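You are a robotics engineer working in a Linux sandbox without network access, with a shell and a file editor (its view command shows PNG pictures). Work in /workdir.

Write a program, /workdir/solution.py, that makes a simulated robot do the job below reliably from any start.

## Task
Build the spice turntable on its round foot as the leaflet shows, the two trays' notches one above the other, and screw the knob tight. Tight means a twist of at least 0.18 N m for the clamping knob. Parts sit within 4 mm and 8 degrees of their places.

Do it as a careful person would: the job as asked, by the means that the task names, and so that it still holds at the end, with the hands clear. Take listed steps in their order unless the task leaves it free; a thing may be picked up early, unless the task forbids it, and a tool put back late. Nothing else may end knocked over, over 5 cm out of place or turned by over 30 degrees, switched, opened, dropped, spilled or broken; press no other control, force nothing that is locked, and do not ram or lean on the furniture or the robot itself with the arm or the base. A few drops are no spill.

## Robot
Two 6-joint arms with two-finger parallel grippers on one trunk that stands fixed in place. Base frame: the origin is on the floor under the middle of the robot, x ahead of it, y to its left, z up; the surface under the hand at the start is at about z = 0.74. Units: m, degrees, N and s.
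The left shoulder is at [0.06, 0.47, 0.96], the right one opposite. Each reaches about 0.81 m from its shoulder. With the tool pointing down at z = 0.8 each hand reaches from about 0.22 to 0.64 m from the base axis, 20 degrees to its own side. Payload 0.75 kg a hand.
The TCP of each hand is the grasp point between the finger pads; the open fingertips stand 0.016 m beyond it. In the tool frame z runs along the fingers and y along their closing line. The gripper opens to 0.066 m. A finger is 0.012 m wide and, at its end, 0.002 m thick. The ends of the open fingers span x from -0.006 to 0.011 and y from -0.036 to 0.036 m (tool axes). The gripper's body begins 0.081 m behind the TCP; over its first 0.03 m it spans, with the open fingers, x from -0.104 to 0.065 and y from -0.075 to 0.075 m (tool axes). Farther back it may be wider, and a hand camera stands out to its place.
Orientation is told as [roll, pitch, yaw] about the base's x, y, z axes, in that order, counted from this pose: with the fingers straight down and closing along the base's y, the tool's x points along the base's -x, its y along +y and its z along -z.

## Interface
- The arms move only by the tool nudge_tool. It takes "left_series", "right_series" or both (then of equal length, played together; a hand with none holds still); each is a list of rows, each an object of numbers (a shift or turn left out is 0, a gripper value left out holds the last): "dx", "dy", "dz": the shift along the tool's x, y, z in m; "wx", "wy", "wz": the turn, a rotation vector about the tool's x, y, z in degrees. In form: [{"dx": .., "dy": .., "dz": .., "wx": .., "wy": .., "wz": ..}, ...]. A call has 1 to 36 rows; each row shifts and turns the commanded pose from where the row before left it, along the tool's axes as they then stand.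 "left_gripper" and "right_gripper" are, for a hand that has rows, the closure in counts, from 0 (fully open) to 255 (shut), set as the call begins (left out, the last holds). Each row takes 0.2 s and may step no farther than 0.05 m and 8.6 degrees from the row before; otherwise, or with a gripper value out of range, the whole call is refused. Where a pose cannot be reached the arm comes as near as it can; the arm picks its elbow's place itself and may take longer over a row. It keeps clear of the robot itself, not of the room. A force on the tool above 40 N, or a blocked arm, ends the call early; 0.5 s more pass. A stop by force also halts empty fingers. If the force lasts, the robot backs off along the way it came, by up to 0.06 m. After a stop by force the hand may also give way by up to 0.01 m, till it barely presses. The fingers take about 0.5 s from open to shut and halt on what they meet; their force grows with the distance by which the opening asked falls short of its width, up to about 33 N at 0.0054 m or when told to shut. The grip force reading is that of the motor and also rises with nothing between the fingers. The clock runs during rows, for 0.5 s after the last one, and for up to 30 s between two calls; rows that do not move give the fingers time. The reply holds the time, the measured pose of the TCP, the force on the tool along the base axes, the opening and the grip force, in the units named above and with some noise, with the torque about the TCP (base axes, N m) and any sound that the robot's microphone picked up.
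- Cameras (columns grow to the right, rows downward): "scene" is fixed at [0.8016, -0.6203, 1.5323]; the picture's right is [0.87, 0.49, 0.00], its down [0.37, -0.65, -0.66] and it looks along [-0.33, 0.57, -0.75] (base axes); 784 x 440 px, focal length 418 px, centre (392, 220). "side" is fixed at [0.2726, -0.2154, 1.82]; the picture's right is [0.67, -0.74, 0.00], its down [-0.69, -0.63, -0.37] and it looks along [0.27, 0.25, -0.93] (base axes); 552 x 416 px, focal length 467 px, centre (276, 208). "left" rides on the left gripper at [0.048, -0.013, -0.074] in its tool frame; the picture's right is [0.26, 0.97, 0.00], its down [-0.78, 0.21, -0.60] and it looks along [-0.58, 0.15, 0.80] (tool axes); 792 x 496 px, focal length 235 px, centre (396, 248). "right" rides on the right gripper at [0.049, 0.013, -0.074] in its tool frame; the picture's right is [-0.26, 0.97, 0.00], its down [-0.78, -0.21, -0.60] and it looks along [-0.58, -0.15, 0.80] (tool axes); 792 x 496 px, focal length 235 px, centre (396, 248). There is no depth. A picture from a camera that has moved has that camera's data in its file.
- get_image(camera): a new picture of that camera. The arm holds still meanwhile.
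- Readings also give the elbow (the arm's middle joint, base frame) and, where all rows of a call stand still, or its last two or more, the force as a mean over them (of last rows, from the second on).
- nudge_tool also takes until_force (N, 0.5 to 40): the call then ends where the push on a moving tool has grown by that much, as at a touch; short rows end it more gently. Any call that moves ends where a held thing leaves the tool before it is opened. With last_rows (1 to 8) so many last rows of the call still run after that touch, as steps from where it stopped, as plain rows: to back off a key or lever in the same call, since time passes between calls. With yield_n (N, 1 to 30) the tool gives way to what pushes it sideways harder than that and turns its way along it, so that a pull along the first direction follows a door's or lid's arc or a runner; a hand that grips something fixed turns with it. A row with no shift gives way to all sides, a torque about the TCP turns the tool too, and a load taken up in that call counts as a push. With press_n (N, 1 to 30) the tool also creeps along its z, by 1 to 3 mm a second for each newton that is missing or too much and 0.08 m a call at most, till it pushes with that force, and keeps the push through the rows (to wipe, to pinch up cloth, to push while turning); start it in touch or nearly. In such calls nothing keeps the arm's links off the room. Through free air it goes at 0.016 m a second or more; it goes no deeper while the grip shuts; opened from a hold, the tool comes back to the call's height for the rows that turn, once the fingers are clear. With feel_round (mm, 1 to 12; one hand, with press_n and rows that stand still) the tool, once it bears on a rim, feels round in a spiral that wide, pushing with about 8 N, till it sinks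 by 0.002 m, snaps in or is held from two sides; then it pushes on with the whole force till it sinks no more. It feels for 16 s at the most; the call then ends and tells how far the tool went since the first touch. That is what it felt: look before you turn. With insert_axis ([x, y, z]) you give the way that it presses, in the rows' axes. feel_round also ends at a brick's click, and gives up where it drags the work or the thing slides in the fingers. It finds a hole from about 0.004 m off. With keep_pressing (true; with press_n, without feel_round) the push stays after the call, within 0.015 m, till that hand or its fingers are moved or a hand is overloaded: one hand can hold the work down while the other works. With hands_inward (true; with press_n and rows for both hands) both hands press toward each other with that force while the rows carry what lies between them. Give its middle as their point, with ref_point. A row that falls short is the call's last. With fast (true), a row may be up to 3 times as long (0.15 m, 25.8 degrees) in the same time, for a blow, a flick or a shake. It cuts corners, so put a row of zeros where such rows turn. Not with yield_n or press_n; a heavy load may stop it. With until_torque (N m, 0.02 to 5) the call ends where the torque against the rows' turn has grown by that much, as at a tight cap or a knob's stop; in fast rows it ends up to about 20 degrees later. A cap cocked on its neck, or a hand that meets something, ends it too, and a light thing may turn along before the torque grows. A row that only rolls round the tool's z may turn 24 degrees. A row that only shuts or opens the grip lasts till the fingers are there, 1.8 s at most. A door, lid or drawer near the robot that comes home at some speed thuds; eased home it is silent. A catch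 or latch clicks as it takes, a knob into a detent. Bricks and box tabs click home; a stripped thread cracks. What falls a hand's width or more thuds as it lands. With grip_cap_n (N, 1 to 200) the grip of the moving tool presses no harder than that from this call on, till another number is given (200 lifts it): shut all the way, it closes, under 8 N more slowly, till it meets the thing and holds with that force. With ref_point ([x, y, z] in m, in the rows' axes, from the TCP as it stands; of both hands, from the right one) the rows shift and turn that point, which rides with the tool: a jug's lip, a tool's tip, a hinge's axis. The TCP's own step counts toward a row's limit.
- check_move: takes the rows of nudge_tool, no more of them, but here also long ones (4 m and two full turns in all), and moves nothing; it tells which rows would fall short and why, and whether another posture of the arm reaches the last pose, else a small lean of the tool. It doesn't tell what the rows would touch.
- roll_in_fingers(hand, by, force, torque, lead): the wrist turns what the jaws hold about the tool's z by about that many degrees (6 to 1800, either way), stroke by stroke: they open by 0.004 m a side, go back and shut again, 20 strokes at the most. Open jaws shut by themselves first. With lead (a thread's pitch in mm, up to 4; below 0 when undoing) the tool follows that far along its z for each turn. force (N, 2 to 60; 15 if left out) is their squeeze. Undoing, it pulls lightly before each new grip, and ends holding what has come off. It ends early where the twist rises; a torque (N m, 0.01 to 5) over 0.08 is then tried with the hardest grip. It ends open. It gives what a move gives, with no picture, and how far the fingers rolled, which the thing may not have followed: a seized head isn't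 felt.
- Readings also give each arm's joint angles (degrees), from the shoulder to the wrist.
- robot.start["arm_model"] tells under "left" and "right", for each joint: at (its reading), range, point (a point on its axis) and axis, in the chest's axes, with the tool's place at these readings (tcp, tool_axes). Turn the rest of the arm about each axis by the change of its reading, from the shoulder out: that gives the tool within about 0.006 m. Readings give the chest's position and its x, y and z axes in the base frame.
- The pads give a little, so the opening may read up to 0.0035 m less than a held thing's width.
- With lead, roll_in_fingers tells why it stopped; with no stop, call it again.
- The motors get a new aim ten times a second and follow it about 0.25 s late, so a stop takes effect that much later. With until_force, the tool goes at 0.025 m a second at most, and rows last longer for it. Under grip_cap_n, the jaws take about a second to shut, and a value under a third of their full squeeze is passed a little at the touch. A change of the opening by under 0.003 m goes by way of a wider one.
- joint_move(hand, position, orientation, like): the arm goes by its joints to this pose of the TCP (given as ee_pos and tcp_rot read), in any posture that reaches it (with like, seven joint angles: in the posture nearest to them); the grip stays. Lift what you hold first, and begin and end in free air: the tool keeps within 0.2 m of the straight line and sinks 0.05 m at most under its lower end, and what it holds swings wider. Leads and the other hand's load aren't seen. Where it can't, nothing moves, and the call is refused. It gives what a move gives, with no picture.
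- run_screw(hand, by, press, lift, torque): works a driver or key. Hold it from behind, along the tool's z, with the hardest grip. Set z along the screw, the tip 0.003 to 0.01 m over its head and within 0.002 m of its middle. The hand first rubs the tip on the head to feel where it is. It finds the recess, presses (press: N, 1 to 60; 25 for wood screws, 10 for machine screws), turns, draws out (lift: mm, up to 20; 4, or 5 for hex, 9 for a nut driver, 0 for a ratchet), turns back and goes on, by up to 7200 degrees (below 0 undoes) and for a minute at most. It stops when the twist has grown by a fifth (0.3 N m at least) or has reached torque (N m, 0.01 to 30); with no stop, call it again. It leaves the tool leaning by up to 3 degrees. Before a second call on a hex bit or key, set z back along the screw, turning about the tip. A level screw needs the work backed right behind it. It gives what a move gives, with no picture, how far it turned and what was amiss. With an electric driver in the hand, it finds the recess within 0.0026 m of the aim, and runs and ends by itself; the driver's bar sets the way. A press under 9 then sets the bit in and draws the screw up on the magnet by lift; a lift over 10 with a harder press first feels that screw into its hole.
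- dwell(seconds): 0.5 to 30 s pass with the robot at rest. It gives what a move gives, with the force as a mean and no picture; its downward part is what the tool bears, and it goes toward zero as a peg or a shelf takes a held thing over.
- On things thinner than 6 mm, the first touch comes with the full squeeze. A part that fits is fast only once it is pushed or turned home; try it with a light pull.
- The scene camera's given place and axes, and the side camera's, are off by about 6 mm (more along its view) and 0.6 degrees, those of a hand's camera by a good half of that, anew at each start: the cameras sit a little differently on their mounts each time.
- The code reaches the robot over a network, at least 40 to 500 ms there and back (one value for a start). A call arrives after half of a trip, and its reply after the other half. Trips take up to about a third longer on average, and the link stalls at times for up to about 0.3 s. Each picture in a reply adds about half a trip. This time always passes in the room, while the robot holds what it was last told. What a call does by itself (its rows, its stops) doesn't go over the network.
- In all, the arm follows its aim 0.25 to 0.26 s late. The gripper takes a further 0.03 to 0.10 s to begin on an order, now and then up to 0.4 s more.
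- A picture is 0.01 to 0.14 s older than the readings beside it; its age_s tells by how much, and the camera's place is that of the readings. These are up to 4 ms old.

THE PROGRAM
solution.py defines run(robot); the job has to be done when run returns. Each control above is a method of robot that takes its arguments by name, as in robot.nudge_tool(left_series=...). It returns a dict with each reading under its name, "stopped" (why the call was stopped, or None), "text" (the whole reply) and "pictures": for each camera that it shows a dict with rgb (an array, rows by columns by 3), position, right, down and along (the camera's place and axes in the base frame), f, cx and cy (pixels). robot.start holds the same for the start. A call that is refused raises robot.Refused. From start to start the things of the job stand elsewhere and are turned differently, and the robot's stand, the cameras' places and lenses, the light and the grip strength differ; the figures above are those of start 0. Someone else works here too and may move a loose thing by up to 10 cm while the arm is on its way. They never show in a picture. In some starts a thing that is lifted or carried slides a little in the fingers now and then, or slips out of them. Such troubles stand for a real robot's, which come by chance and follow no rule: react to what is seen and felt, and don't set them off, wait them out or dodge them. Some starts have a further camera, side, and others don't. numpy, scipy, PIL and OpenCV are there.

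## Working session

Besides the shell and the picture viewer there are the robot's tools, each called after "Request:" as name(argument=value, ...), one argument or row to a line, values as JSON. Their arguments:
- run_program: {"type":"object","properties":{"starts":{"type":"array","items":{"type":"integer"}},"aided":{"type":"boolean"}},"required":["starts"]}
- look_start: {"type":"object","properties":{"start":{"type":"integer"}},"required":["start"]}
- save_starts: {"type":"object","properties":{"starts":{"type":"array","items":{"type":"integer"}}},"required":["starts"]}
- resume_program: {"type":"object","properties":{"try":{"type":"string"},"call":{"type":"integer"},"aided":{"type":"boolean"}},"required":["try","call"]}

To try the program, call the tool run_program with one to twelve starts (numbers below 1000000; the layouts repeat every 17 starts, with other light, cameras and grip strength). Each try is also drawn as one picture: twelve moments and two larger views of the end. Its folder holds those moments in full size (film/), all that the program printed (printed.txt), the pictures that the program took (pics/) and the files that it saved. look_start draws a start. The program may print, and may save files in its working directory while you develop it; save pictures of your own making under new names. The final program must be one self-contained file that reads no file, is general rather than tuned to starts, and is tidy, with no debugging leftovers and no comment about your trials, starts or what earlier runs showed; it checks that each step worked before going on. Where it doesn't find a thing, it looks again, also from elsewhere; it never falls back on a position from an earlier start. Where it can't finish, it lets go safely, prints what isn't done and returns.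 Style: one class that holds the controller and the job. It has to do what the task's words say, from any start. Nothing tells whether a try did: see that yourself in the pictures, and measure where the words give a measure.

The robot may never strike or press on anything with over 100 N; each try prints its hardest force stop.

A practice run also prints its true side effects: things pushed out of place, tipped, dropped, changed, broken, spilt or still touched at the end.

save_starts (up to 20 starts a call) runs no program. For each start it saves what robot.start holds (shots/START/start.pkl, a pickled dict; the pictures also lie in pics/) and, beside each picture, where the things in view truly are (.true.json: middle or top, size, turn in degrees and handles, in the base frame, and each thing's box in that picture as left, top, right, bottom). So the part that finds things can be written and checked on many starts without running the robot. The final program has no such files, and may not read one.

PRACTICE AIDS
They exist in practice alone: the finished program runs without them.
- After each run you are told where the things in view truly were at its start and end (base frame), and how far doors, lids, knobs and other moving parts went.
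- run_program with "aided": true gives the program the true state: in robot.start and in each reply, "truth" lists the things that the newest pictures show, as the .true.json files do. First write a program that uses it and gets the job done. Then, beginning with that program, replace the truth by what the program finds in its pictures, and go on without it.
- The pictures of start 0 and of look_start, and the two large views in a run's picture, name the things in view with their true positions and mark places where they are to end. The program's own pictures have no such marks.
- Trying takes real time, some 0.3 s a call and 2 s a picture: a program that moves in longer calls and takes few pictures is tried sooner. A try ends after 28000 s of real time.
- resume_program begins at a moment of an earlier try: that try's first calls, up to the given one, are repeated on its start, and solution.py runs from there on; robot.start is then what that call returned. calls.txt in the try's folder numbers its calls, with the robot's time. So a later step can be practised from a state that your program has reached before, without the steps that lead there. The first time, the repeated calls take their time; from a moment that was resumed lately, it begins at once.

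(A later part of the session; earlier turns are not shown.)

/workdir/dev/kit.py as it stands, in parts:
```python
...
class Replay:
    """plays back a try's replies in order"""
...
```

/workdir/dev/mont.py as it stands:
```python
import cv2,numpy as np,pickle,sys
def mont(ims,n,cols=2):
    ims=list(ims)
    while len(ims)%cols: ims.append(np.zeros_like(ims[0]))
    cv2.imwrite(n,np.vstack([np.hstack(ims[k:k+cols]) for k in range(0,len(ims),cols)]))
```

Request:
run_program(
  starts=[0,1,2,5,7,9,11,12,14,15,16,27],
  aided=true,
)

```text
start 0: the program ran to its end; ended at 38 s after 22 calls; force stops 0; side effects: none; picture: runs/032_start0/film.png
truly, at the start (base frame, m): turntable foot middle [0.634, 0.018, 0.763], turned 6.0 degrees; ball bearing middle [0.418, 0.02, 0.748], turned 94.0 degrees; turntable pole middle [0.501, 0.046, 0.855], turned 167.0 degrees; tray support middle [0.645, 0.173, 0.753], turned -138.0 degrees; tray divider middle [0.453, 0.408, 0.771], turned 6.0 degrees; tray divider middle [0.447, 0.463, 0.771], turned 6.0 degrees; turntable tray middle [0.62, 0.4, 0.765], turned -84.0 degrees; spacer tube middle [0.539, 0.139, 0.77], turned -105.0 degrees; tray support middle [0.437, -0.204, 0.765], turned -176.0 degrees; tray divider middle [0.48, -0.285, 0.771], turned 0.0 degrees; tray divider middle [0.48, -0.34, 0.771], turned 0.0 degrees; turntable tray middle [0.645, -0.26, 0.765], turned -180.0 degrees; top collar middle [0.457, 0.152, 0.748], turned -17.0 degrees; clamping knob middle [0.52, -0.117, 0.764], turned -94.0 degrees; parts board middle [0.574, 0.36, 0.754], turned -84.0 degrees; parts board middle [0.595, -0.225, 0.764], turned -90.0 degrees
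truly, at the end (base frame, m): turntable foot middle [0.634, 0.018, 0.763], turned 6.0 degrees; ball bearing middle [0.418, 0.02, 0.748], turned 94.0 degrees; turntable pole middle [0.501, 0.046, 0.855], turned 167.0 degrees; tray support middle [0.645, 0.173, 0.753], turned -138.0 degrees; tray divider middle [0.453, 0.408, 0.771], turned 6.0 degrees; tray divider middle [0.447, 0.463, 0.771], turned 6.0 degrees; turntable tray middle [0.62, 0.4, 0.765], turned -84.0 degrees; spacer tube middle [0.539, 0.139, 0.77], turned -105.0 degrees; tray support middle [0.437, -0.204, 0.765], turned -176.0 degrees; tray divider middle [0.48, -0.285, 0.771], turned 0.0 degrees; tray divider middle [0.48, -0.34, 0.771], turned 0.0 degrees; turntable tray middle [0.645, -0.26, 0.765], turned -180.0 degrees; top collar middle [0.457, 0.152, 0.748], turned -17.0 degrees; clamping knob middle [0.52, -0.117, 0.764], turned -94.0 degrees; parts board middle [0.574, 0.36, 0.754], turned -84.0 degrees; parts board middle [0.595, -0.225, 0.764], turned -90.0 degrees

start 1: the program ran to its end; ended at 34 s after 22 calls; force stops 0; side effects: none; picture: runs/032_start1/film.png
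truly, at the start (base frame, m): turntable foot middle [0.552, 0.083, 0.763], turned 155.0 degrees; ball bearing middle [0.339, 0.049, 0.748], turned 129.0 degrees; turntable pole middle [0.602, -0.083, 0.867], turned -58.0 degrees; tray support middle [0.358, 0.137, 0.753], turned -141.0 degrees; tray divider middle [0.426, 0.412, 0.771], turned 1.0 degrees; tray divider middle [0.425, 0.467, 0.771], turned 1.0 degrees; turntable tray middle [0.592, 0.391, 0.765], turned -89.0 degrees; spacer tube middle [0.428, 0.248, 0.782], turned 100.0 degrees; tray support middle [0.67, -0.157, 0.765], turned -72.0 degrees; tray divider middle [0.43, -0.285, 0.771], turned 0.0 degrees; tray divider middle [0.43, -0.34, 0.771], turned 0.0 degrees; turntable tray middle [0.673, -0.352, 0.765], turned -15.0 degrees; top collar middle [0.42, -0.008, 0.748], turned -18.0 degrees; clamping knob middle [0.511, -0.062, 0.757], turned -130.0 degrees; parts board middle [0.543, 0.355, 0.754], turned -89.0 degrees; parts board middle [0.545, -0.225, 0.764], turned -90.0 degrees
truly, at the end (base frame, m): turntable foot middle [0.552, 0.083, 0.763], turned 155.0 degrees; ball bearing middle [0.339, 0.049, 0.748], turned 129.0 degrees; turntable pole middle [0.602, -0.083, 0.867], turned -58.0 degrees; tray support middle [0.358, 0.137, 0.753], turned -141.0 degrees; tray divider middle [0.426, 0.412, 0.771], turned 1.0 degrees; tray divider middle [0.425, 0.467, 0.771], turned 1.0 degrees; turntable tray middle [0.592, 0.391, 0.765], turned -89.0 degrees; spacer tube middle [0.428, 0.248, 0.782], turned 100.0 degrees; tray support middle [0.67, -0.157, 0.765], turned -72.0 degrees; tray divider middle [0.43, -0.285, 0.771], turned 0.0 degrees; tray divider middle [0.43, -0.34, 0.771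], turned 0.0 degrees; turntable tray middle [0.673, -0.352, 0.765], turned -15.0 degrees; top collar middle [0.42, -0.008, 0.748], turned -18.0 degrees; clamping knob middle [0.511, -0.062, 0.757], turned -130.0 degrees; parts board middle [0.543, 0.355, 0.754], turned -89.0 degrees; parts board middle [0.545, -0.225, 0.764], turned -90.0 degrees

start 2: the program ran to its end; ended at 39 s after 22 calls; force stops 0; side effects: none; picture: runs/032_start2/film.png
truly, at the start (base frame, m): turntable foot middle [0.607, -0.018, 0.763], turned 167.0 degrees; ball bearing middle [0.554, 0.124, 0.754], turned -115.0 degrees; turntable pole middle [0.759, 0.095, 0.855], turned 110.0 degrees; tray support middle [0.44, 0.315, 0.753], turned -106.0 degrees; tray divider middle [0.53, 0.355, 0.771], turned 0.0 degrees; tray divider middle [0.53, 0.41, 0.771], turned 0.0 degrees; turntable tray middle [0.767, 0.399, 0.765], turned -101.0 degrees; spacer tube middle [0.433, 0.24, 0.77], turned 102.0 degrees; tray support middle [0.429, -0.361, 0.753], turned -171.0 degrees; tray divider middle [0.53, -0.335, 0.771], turned 0.0 degrees; tray divider middle [0.53, -0.39, 0.771], turned 0.0 degrees; turntable tray middle [0.695, -0.31, 0.765], turned 180.0 degrees; top collar middle [0.42, -0.054, 0.748], turned -91.0 degrees; clamping knob middle [0.551, -0.463, 0.752], turned 161.0 degrees
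truly, at the end (base frame, m): turntable foot middle [0.607, -0.018, 0.763], turned 167.0 degrees; ball bearing middle [0.554, 0.124, 0.754], turned -115.0 degrees; turntable pole middle [0.759, 0.095, 0.855], turned 110.0 degrees; tray support middle [0.44, 0.315, 0.753], turned -106.0 degrees; tray divider middle [0.53, 0.355, 0.771], turned 0.0 degrees; tray divider middle [0.53, 0.41, 0.771], turned 0.0 degrees; turntable tray middle [0.767, 0.399, 0.765], turned -101.0 degrees; spacer tube middle [0.433, 0.24, 0.77], turned 102.0 degrees; tray support middle [0.429, -0.361, 0.753], turned -171.0 degrees; tray divider middle [0.53, -0.335, 0.771], turned 0.0 degrees; tray divider middle [0.53, -0.39, 0.771], turned 0.0 degrees; turntable tray middle [0.695, -0.31, 0.765], turned 180.0 degrees; top collar middle [0.42, -0.054, 0.748], turned -91.0 degrees; clamping knob middle [0.551, -0.463, 0.752], turned 161.0 degrees; parts board middle [0.645, 0.295, 0.754], turned -90.0 degrees; parts board middle [0.645, -0.275, 0.764], turned -90.0 degrees

start 5: the program ran to its end; ended at 32 s after 22 calls; force stops 0; side effects: none; picture: runs/032_start5/film.png
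truly, at the start (base frame, m): turntable foot middle [0.563, 0.04, 0.763], turned -50.0 degrees; ball bearing middle [0.374, 0.285, 0.76], turned 73.0 degrees; turntable pole middle [0.565, -0.098, 0.867], turned -134.0 degrees; tray support middle [0.47, 0.234, 0.765], turned 101.0 degrees; tray divider middle [0.42, 0.418, 0.771], turned -3.0 degrees; tray divider middle [0.423, 0.473, 0.771], turned -3.0 degrees; turntable tray middle [0.584, 0.386, 0.765], turned -93.0 degrees; spacer tube middle [0.558, 0.241, 0.782], turned -165.0 degrees; tray support middle [0.385, 0.029, 0.753], turned 134.0 degrees; tray divider middle [0.43, -0.285, 0.771], turned 0.0 degrees; tray divider middle [0.43, -0.34, 0.771], turned 0.0 degrees; turntable tray middle [0.595, -0.26, 0.765], turned 180.0 degrees; top collar middle [0.343, -0.196, 0.748], turned 80.0 degrees; clamping knob middle [0.416, 0.145, 0.752], turned 176.0 degrees; parts board middle [0.532, 0.353, 0.754], turned -93.0 degrees; parts board middle [0.545, -0.225, 0.764], turned -90.0 degrees
truly, at the end (base frame, m): turntable foot middle [0.563, 0.04, 0.763], turned -50.0 degrees; ball bearing middle [0.374, 0.285, 0.76], turned 73.0 degrees; turntable pole middle [0.565, -0.098, 0.867], turned -134.0 degrees; tray support middle [0.47, 0.234, 0.765], turned 101.0 degrees; tray divider middle [0.42, 0.418, 0.771], turned -3.0 degrees; tray divider middle [0.423, 0.473, 0.771], turned -3.0 degrees; turntable tray middle [0.584, 0.386, 0.765], turned -93.0 degrees; spacer tube middle [0.558, 0.241, 0.782], turned -165.0 degrees; tray support middle [0.385, 0.029, 0.753], turned 134.0 degrees; tray divider middle [0.43, -0.285, 0.771], turned 0.0 degrees; tray divider middle [0.43, -0.34, 0.771], turned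 0.0 degrees; turntable tray middle [0.595, -0.26, 0.765], turned 180.0 degrees; top collar middle [0.343, -0.196, 0.748], turned 80.0 degrees; clamping knob middle [0.416, 0.145, 0.752], turned 176.0 degrees; parts board middle [0.532, 0.353, 0.754], turned -93.0 degrees; parts board middle [0.545, -0.225, 0.764], turned -90.0 degrees

start 7: the program ran to its end; ended at 35 s after 22 calls; force stops 0; side effects: none; picture: runs/032_start7/film.png
truly, at the start (base frame, m): turntable foot middle [0.661, 0.06, 0.763], turned 43.0 degrees; ball bearing middle [0.603, 0.217, 0.76], turned -121.0 degrees; turntable pole middle [0.488, -0.133, 0.867], turned -163.0 degrees; tray support middle [0.383, 0.202, 0.753], turned -51.0 degrees; tray divider middle [0.48, 0.405, 0.771], turned 0.0 degrees; tray divider middle [0.48, 0.46, 0.771], turned 0.0 degrees; turntable tray middle [0.645, 0.38, 0.765], turned -90.0 degrees; spacer tube middle [0.677, 0.213, 0.782], turned -160.0 degrees; tray support middle [0.402, -0.173, 0.753], turned 173.0 degrees; tray divider middle [0.48, -0.285, 0.771], turned 0.0 degrees; tray divider middle [0.48, -0.34, 0.771], turned 0.0 degrees; turntable tray middle [0.668, -0.371, 0.766], turned 74.0 degrees; top collar middle [0.419, -0.054, 0.748], turned -10.0 degrees; clamping knob middle [0.435, 0.006, 0.752], turned 71.0 degrees; parts board middle [0.595, 0.345, 0.754], turned -90.0 degrees; parts board middle [0.595, -0.225, 0.764], turned -90.0 degrees
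truly, at the end (base frame, m): turntable foot middle [0.661, 0.06, 0.763], turned 43.0 degrees; ball bearing middle [0.603, 0.217, 0.76], turned -121.0 degrees; turntable pole middle [0.488, -0.133, 0.867], turned -163.0 degrees; tray support middle [0.383, 0.202, 0.753], turned -51.0 degrees; tray divider middle [0.48, 0.405, 0.771], turned 0.0 degrees; tray divider middle [0.48, 0.46, 0.771], turned 0.0 degrees; turntable tray middle [0.645, 0.38, 0.765], turned -90.0 degrees; spacer tube middle [0.677, 0.213, 0.782], turned -160.0 degrees; tray support middle [0.402, -0.173, 0.753], turned 173.0 degrees; tray divider middle [0.48, -0.285, 0.771], turned 0.0 degrees; tray divider middle [0.48, -0.34, 0.771], turned 0.0 degrees; turntable tray middle [0.668, -0.371, 0.766], turned 74.0 degrees; top collar middle [0.419, -0.054, 0.748], turned -10.0 degrees; clamping knob middle [0.435, 0.006, 0.752], turned 71.0 degrees; parts board middle [0.595, 0.345, 0.754], turned -90.0 degrees; parts board middle [0.595, -0.225, 0.764], turned -90.0 degrees

start 9: the program ran to its end; ended at 35 s after 22 calls; force stops 0; side effects: none; picture: runs/032_start9/film.png
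truly, at the start (base frame, m): turntable foot middle [0.608, 0.041, 0.763], turned -131.0 degrees; ball bearing middle [0.403, 0.062, 0.748], turned 75.0 degrees; turntable pole middle [0.641, -0.1, 0.867], turned -29.0 degrees; tray support middle [0.383, 0.24, 0.753], turned -102.0 degrees; tray divider middle [0.471, 0.399, 0.771], turned 0.0 degrees; tray divider middle [0.472, 0.454, 0.771], turned 0.0 degrees; turntable tray middle [0.703, 0.469, 0.765], turned 76.0 degrees; spacer tube middle [0.461, 0.194, 0.782], turned -104.0 degrees; tray support middle [0.404, -0.194, 0.76], turned -129.0 degrees; tray divider middle [0.48, -0.285, 0.771], turned 0.0 degrees; tray divider middle [0.48, -0.34, 0.771], turned 0.0 degrees; turntable tray middle [0.678, -0.296, 0.765], turned 162.0 degrees; top collar middle [0.488, -0.397, 0.748], turned -71.0 degrees; clamping knob middle [0.5, -0.108, 0.764], turned -126.0 degrees; parts board middle [0.586, 0.338, 0.754], turned -90.0 degrees; parts board middle [0.595, -0.225, 0.764], turned -90.0 degrees
truly, at the end (base frame, m): turntable foot middle [0.608, 0.041, 0.763], turned -131.0 degrees; ball bearing middle [0.403, 0.062, 0.748], turned 75.0 degrees; turntable pole middle [0.641, -0.1, 0.867], turned -29.0 degrees; tray support middle [0.383, 0.24, 0.753], turned -102.0 degrees; tray divider middle [0.471, 0.399, 0.771], turned 0.0 degrees; tray divider middle [0.472, 0.454, 0.771], turned 0.0 degrees; turntable tray middle [0.703, 0.469, 0.765], turned 76.0 degrees; spacer tube middle [0.461, 0.194, 0.782], turned -104.0 degrees; tray support middle [0.404, -0.194, 0.76], turned -129.0 degrees; tray divider middle [0.48, -0.285, 0.771], turned 0.0 degrees; tray divider middle [0.48, -0.34, 0.771], turned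 0.0 degrees; turntable tray middle [0.678, -0.296, 0.765], turned 162.0 degrees; top collar middle [0.488, -0.397, 0.748], turned -71.0 degrees; clamping knob middle [0.5, -0.108, 0.764], turned -126.0 degrees; parts board middle [0.586, 0.338, 0.754], turned -90.0 degrees; parts board middle [0.595, -0.225, 0.764], turned -90.0 degrees

start 11: the program ran to its end; ended at 32 s after 22 calls; force stops 0; side effects: none; picture: runs/032_start11/film.png
truly, at the start (base frame, m): turntable foot middle [0.579, 0.031, 0.763], turned -90.0 degrees; ball bearing middle [0.432, 0.093, 0.748], turned -33.0 degrees; turntable pole middle [0.731, 0.156, 0.855], turned 80.0 degrees; tray support middle [0.462, 0.286, 0.765], turned -10.0 degrees; tray divider middle [0.48, 0.405, 0.771], turned 0.0 degrees; tray divider middle [0.48, 0.46, 0.771], turned 0.0 degrees; turntable tray middle [0.709, 0.427, 0.765], turned -73.0 degrees; spacer tube middle [0.567, 0.157, 0.754], turned 0.0 degrees; tray support middle [0.536, -0.1, 0.765], turned 123.0 degrees; tray divider middle [0.48, -0.285, 0.771], turned 0.0 degrees; tray divider middle [0.48, -0.34, 0.771], turned 0.0 degrees; turntable tray middle [0.718, -0.28, 0.765], turned -178.0 degrees; top collar middle [0.403, -0.165, 0.748], turned -157.0 degrees; clamping knob middle [0.373, -0.107, 0.752], turned -177.0 degrees; parts board middle [0.595, 0.345, 0.754], turned -90.0 degrees
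truly, at the end (base frame, m): turntable foot middle [0.579, 0.031, 0.763], turned -90.0 degrees; ball bearing middle [0.432, 0.093, 0.748], turned -33.0 degrees; turntable pole middle [0.731, 0.156, 0.855], turned 80.0 degrees; tray support middle [0.462, 0.286, 0.765], turned -10.0 degrees; tray divider middle [0.48, 0.405, 0.771], turned 0.0 degrees; tray divider middle [0.48, 0.46, 0.771], turned 0.0 degrees; turntable tray middle [0.709, 0.427, 0.765], turned -73.0 degrees; spacer tube middle [0.567, 0.157, 0.754], turned 0.0 degrees; tray support middle [0.536, -0.1, 0.765], turned 123.0 degrees; tray divider middle [0.48, -0.285, 0.771], turned 0.0 degrees; tray divider middle [0.48, -0.34, 0.771], turned 0.0 degrees; turntable tray middle [0.718, -0.28, 0.765], turned -178.0 degrees; top collar middle [0.403, -0.165, 0.748], turned -157.0 degrees; clamping knob middle [0.373, -0.107, 0.752], turned -177.0 degrees; parts board middle [0.595, 0.345, 0.754], turned -90.0 degrees; parts board middle [0.595, -0.225, 0.764], turned -90.0 degrees

start 12: the program ran to its end; ended at 32 s after 22 calls; force stops 0; side effects: none; picture: runs/032_start12/film.png
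truly, at the start (base frame, m): turntable foot middle [0.62, 0.079, 0.763], turned -47.0 degrees; ball bearing middle [0.434, 0.025, 0.748], turned 91.0 degrees; turntable pole middle [0.477, -0.048, 0.855], turned -115.0 degrees; tray support middle [0.372, 0.23, 0.753], turned -115.0 degrees; tray divider middle [0.477, 0.408, 0.771], turned 0.0 degrees; tray divider middle [0.477, 0.463, 0.771], turned 0.0 degrees; turntable tray middle [0.642, 0.384, 0.765], turned -90.0 degrees; spacer tube middle [0.793, 0.309, 0.77], turned -57.0 degrees; tray support middle [0.375, -0.247, 0.753], turned 172.0 degrees; tray divider middle [0.48, -0.285, 0.771], turned 0.0 degrees; tray divider middle [0.48, -0.34, 0.771], turned 0.0 degrees; turntable tray middle [0.645, -0.26, 0.765], turned 180.0 degrees; top collar middle [0.403, -0.347, 0.748], turned 114.0 degrees; clamping knob middle [0.662, -0.061, 0.754], turned -178.0 degrees
truly, at the end (base frame, m): turntable foot middle [0.62, 0.079, 0.763], turned -47.0 degrees; ball bearing middle [0.434, 0.025, 0.748], turned 91.0 degrees; turntable pole middle [0.477, -0.048, 0.855], turned -115.0 degrees; tray support middle [0.372, 0.23, 0.753], turned -115.0 degrees; tray divider middle [0.477, 0.408, 0.771], turned 0.0 degrees; tray divider middle [0.477, 0.463, 0.771], turned 0.0 degrees; turntable tray middle [0.642, 0.384, 0.765], turned -90.0 degrees; spacer tube middle [0.793, 0.309, 0.77], turned -57.0 degrees; tray support middle [0.375, -0.247, 0.753], turned 172.0 degrees; tray divider middle [0.48, -0.285, 0.771], turned 0.0 degrees; tray divider middle [0.48, -0.34, 0.771], turned 0.0 degrees; turntable tray middle [0.645, -0.26, 0.765], turned 180.0 degrees; top collar middle [0.403, -0.347, 0.748],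 turned 114.0 degrees; clamping knob middle [0.662, -0.061, 0.754], turned -178.0 degrees; parts board middle [0.592, 0.349, 0.754], turned -90.0 degrees; parts board middle [0.595, -0.225, 0.764], turned -90.0 degrees

start 14: the program ran to its end; ended at 40 s after 22 calls; force stops 0; side effects: none; picture: runs/032_start14/film.png
truly, at the start (base frame, m): turntable foot middle [0.482, 0.081, 0.763], turned 5.0 degrees; ball bearing middle [0.475, 0.363, 0.76], turned 61.0 degrees; turntable pole middle [0.71, 0.012, 0.855], turned -163.0 degrees; tray support middle [0.575, 0.232, 0.765], turned 124.0 degrees; tray divider middle [0.467, 0.411, 0.771], turned 3.0 degrees; tray divider middle [0.465, 0.466, 0.771], turned 3.0 degrees; turntable tray middle [0.633, 0.394, 0.765], turned -87.0 degrees; spacer tube middle [0.672, 0.235, 0.782], turned 111.0 degrees; tray support middle [0.458, -0.059, 0.759], turned -130.0 degrees; tray divider middle [0.48, -0.285, 0.771], turned 0.0 degrees; tray divider middle [0.48, -0.34, 0.771], turned 0.0 degrees; turntable tray middle [0.645, -0.26, 0.765], turned 180.0 degrees; top collar middle [0.396, -0.306, 0.748], turned -155.0 degrees; clamping knob middle [0.634, -0.06, 0.754], turned -120.0 degrees; parts board middle [0.595, -0.225, 0.764], turned -90.0 degrees
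truly, at the end (base frame, m): turntable foot middle [0.482, 0.081, 0.763], turned 5.0 degrees; ball bearing middle [0.475, 0.363, 0.76], turned 61.0 degrees; turntable pole middle [0.71, 0.012, 0.855], turned -163.0 degrees; tray support middle [0.575, 0.232, 0.765], turned 124.0 degrees; tray divider middle [0.467, 0.411, 0.771], turned 3.0 degrees; tray divider middle [0.465, 0.466, 0.771], turned 3.0 degrees; turntable tray middle [0.633, 0.394, 0.765], turned -87.0 degrees; spacer tube middle [0.672, 0.235, 0.782], turned 111.0 degrees; tray support middle [0.458, -0.059, 0.759], turned -130.0 degrees; tray divider middle [0.48, -0.285, 0.771], turned 0.0 degrees; tray divider middle [0.48, -0.34, 0.771], turned 0.0 degrees; turntable tray middle [0.645, -0.26, 0.765], turned 180.0 degrees; top collar middle [0.396, -0.306, 0.748], turned -155.0 degrees; clamping knob middle [0.634, -0.06, 0.754], turned -120.0 degrees; parts board middle [0.585, 0.356, 0.754], turned -87.0 degrees; parts board middle [0.595, -0.225, 0.764], turned -90.0 degrees

start 15: the program ran to its end; ended at 35 s after 22 calls; force stops 0; side effects: none; picture: runs/032_start15/film.png
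truly, at the start (base frame, m): turntable foot middle [0.529, 0.074, 0.763], turned -93.0 degrees; ball bearing middle [0.65, 0.065, 0.748], turned 87.0 degrees; turntable pole middle [0.555, -0.044, 0.855], turned 84.0 degrees; tray support middle [0.335, 0.295, 0.753], turned -25.0 degrees; tray divider middle [0.43, 0.405, 0.771], turned 0.0 degrees; tray divider middle [0.43, 0.46, 0.771], turned 0.0 degrees; turntable tray middle [0.619, 0.489, 0.765], turned -162.0 degrees; spacer tube middle [0.474, 0.241, 0.782], turned -19.0 degrees; tray support middle [0.413, -0.395, 0.758], turned -73.0 degrees; tray divider middle [0.43, -0.285, 0.771], turned 0.0 degrees; tray divider middle [0.43, -0.34, 0.771], turned 0.0 degrees; turntable tray middle [0.595, -0.26, 0.765], turned 180.0 degrees; top collar middle [0.492, -0.403, 0.748], turned 127.0 degrees; clamping knob middle [0.37, -0.027, 0.752], turned 38.0 degrees; parts board middle [0.545, -0.225, 0.764], turned -90.0 degrees; parts board middle [0.545, 0.345, 0.754], turned -90.0 degrees
truly, at the end (base frame, m): turntable foot middle [0.529, 0.074, 0.763], turned -93.0 degrees; ball bearing middle [0.65, 0.065, 0.748], turned 87.0 degrees; turntable pole middle [0.555, -0.044, 0.855], turned 84.0 degrees; tray support middle [0.335, 0.295, 0.753], turned -25.0 degrees; tray divider middle [0.43, 0.405, 0.771], turned 0.0 degrees; tray divider middle [0.43, 0.46, 0.771], turned 0.0 degrees; turntable tray middle [0.619, 0.489, 0.765], turned -162.0 degrees; spacer tube middle [0.474, 0.241, 0.782], turned -19.0 degrees; tray support middle [0.413, -0.395, 0.758], turned -73.0 degrees; tray divider middle [0.43, -0.285, 0.771], turned 0.0 degrees; tray divider middle [0.43, -0.34, 0.771], turned 0.0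 degrees; turntable tray middle [0.595, -0.26, 0.765], turned 180.0 degrees; top collar middle [0.492, -0.403, 0.748], turned 127.0 degrees; clamping knob middle [0.37, -0.027, 0.752], turned 38.0 degrees; parts board middle [0.545, 0.345, 0.754], turned -90.0 degrees; parts board middle [0.545, -0.225, 0.764], turned -90.0 degrees

start 16: the program ran to its end; ended at 37 s after 22 calls; force stops 0; side effects: none; picture: runs/032_start16/film.png
truly, at the start (base frame, m): turntable foot middle [0.489, 0.044, 0.763], turned -102.0 degrees; ball bearing middle [0.539, 0.181, 0.755], turned 132.0 degrees; turntable pole middle [0.508, -0.52, 0.751], turned -16.0 degrees; tray support middle [0.322, 0.327, 0.753], turned -114.0 degrees; tray divider middle [0.43, 0.405, 0.771], turned 0.0 degrees; tray divider middle [0.43, 0.46, 0.771], turned 0.0 degrees; turntable tray middle [0.595, 0.38, 0.765], turned -90.0 degrees; spacer tube middle [0.672, 0.096, 0.77], turned 81.0 degrees; tray support middle [0.412, -0.089, 0.765], turned 96.0 degrees; tray divider middle [0.43, -0.285, 0.771], turned 0.0 degrees; tray divider middle [0.43, -0.34, 0.771], turned 0.0 degrees; turntable tray middle [0.673, -0.276, 0.765], turned -180.0 degrees; top collar middle [0.346, -0.206, 0.748], turned -171.0 degrees; clamping knob middle [0.354, 0.147, 0.752], turned -12.0 degrees; parts board middle [0.545, -0.225, 0.764], turned -90.0 degrees; parts board middle [0.545, 0.345, 0.754], turned -90.0 degrees
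truly, at the end (base frame, m): turntable foot middle [0.489, 0.044, 0.763], turned -102.0 degrees; ball bearing middle [0.539, 0.181, 0.755], turned 132.0 degrees; turntable pole middle [0.508, -0.52, 0.751], turned -16.0 degrees; tray support middle [0.322, 0.327, 0.753], turned -114.0 degrees; tray divider middle [0.43, 0.405, 0.771], turned 0.0 degrees; tray divider middle [0.43, 0.46, 0.771], turned 0.0 degrees; turntable tray middle [0.595, 0.38, 0.765], turned -90.0 degrees; spacer tube middle [0.672, 0.096, 0.77], turned 81.0 degrees; tray support middle [0.412, -0.089, 0.765], turned 96.0 degrees; tray divider middle [0.43, -0.285, 0.771], turned 0.0 degrees; tray divider middle [0.43, -0.34, 0.771], turned 0.0 degrees; turntable tray middle [0.673, -0.276, 0.765], turned -180.0 degrees; top collar middle [0.346, -0.206, 0.748], turned -171.0 degrees; clamping knob middle [0.354, 0.147, 0.752], turned -12.0 degrees; parts board middle [0.545, 0.345, 0.754], turned -90.0 degrees; parts board middle [0.545, -0.225, 0.764], turned -90.0 degrees

start 27: the program ran to its end; ended at 36 s after 22 calls; force stops 0; side effects: none; picture: runs/032_start27/film.png
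truly, at the start (base frame, m): turntable foot middle [0.556, 0.049, 0.763], turned 119.0 degrees; ball bearing middle [0.575, 0.259, 0.76], turned -164.0 degrees; turntable pole middle [0.406, -0.046, 0.855], turned 155.0 degrees; tray support middle [0.329, 0.313, 0.753], turned 177.0 degrees; tray divider middle [0.43, 0.405, 0.771], turned 0.0 degrees; tray divider middle [0.43, 0.46, 0.771], turned 0.0 degrees; turntable tray middle [0.629, 0.452, 0.765], turned -106.0 degrees; spacer tube middle [0.692, 0.231, 0.782], turned 95.0 degrees; tray support middle [0.328, -0.041, 0.753], turned 35.0 degrees; tray divider middle [0.43, -0.285, 0.771], turned 0.0 degrees; tray divider middle [0.43, -0.34, 0.771], turned 0.0 degrees; turntable tray middle [0.595, -0.26, 0.765], turned -180.0 degrees; top collar middle [0.422, -0.241, 0.76], turned 54.0 degrees; clamping knob middle [0.329, -0.273, 0.752], turned 35.0 degrees; parts board middle [0.545, 0.345, 0.754], turned -90.0 degrees
truly, at the end (base frame, m): turntable foot middle [0.556, 0.049, 0.763], turned 119.0 degrees; ball bearing middle [0.575, 0.259, 0.76], turned -164.0 degrees; turntable pole middle [0.406, -0.046, 0.855], turned 155.0 degrees; tray support middle [0.329, 0.313, 0.753], turned 177.0 degrees; tray divider middle [0.43, 0.405, 0.771], turned 0.0 degrees; tray divider middle [0.43, 0.46, 0.771], turned 0.0 degrees; turntable tray middle [0.629, 0.452, 0.765], turned -106.0 degrees; spacer tube middle [0.692, 0.231, 0.782], turned 95.0 degrees; tray support middle [0.328, -0.041, 0.753], turned 35.0 degrees; tray divider middle [0.43, -0.285, 0.771], turned 0.0 degrees; tray divider middle [0.43, -0.34, 0.771], turned 0.0 degrees; turntable tray middle [0.595, -0.26, 0.765], turned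 -180.0 degrees; top collar middle [0.422, -0.241, 0.76], turned 54.0 degrees; clamping knob middle [0.329, -0.273, 0.752], turned 35.0 degrees; parts board middle [0.545, 0.345, 0.754], turned -90.0 degrees; parts board middle [0.545, -0.225, 0.764], turned -90.0 degrees
```

```bash
cd /workdir; ./o; tail -qn1 runs/03[2-9]*/out.txt runs/04*/out.txt | tr '\n' ';'
```

```text
[-54. 14. -16. 0. 92. -34.]
[-43. 26. -33. 7. 78. -23.]
[-12. 18. -19. 1. 77. -7.]
[-14. -14. 18. -0. 85. -10.]
[55. 14. -15. -0. 92. 35.]
[43. 26. -32. -7. 78. 23.]
[12. 18. -20. -1. 77. 7.]
[14. -13. 18. 0. 85. 9.]
real 29 cpu 2
real 30 cpu 2;real 28 cpu 1;real 30 cpu 1;real 30 cpu 1;real 31 cpu 2;real 28 cpu 1;real 33 cpu 1;real 29 cpu 1;real 35 cpu 1;real 26 cpu 1;real 28 cpu 1;real 29 cpu 2;tail: cannot open 'runs/04*/out.txt' for reading: No such file or directory
```

```bash
cd /workdir && python3 - <<'EOF'
import sys; sys.path.insert(0,'dev')
from kit import *
r=Replay('032_start9'); ims=[]
for n,f in r.files.items():
    im=cv2.imread(f)
    if r.c[n-1][2]['camera'] in('left','right'): ims.append(im[::-1,::-1])
mont([ims[k] for k in (1,2,4,7)],'v/m.jpg',2)
EOF
```

```text
(no output)
```

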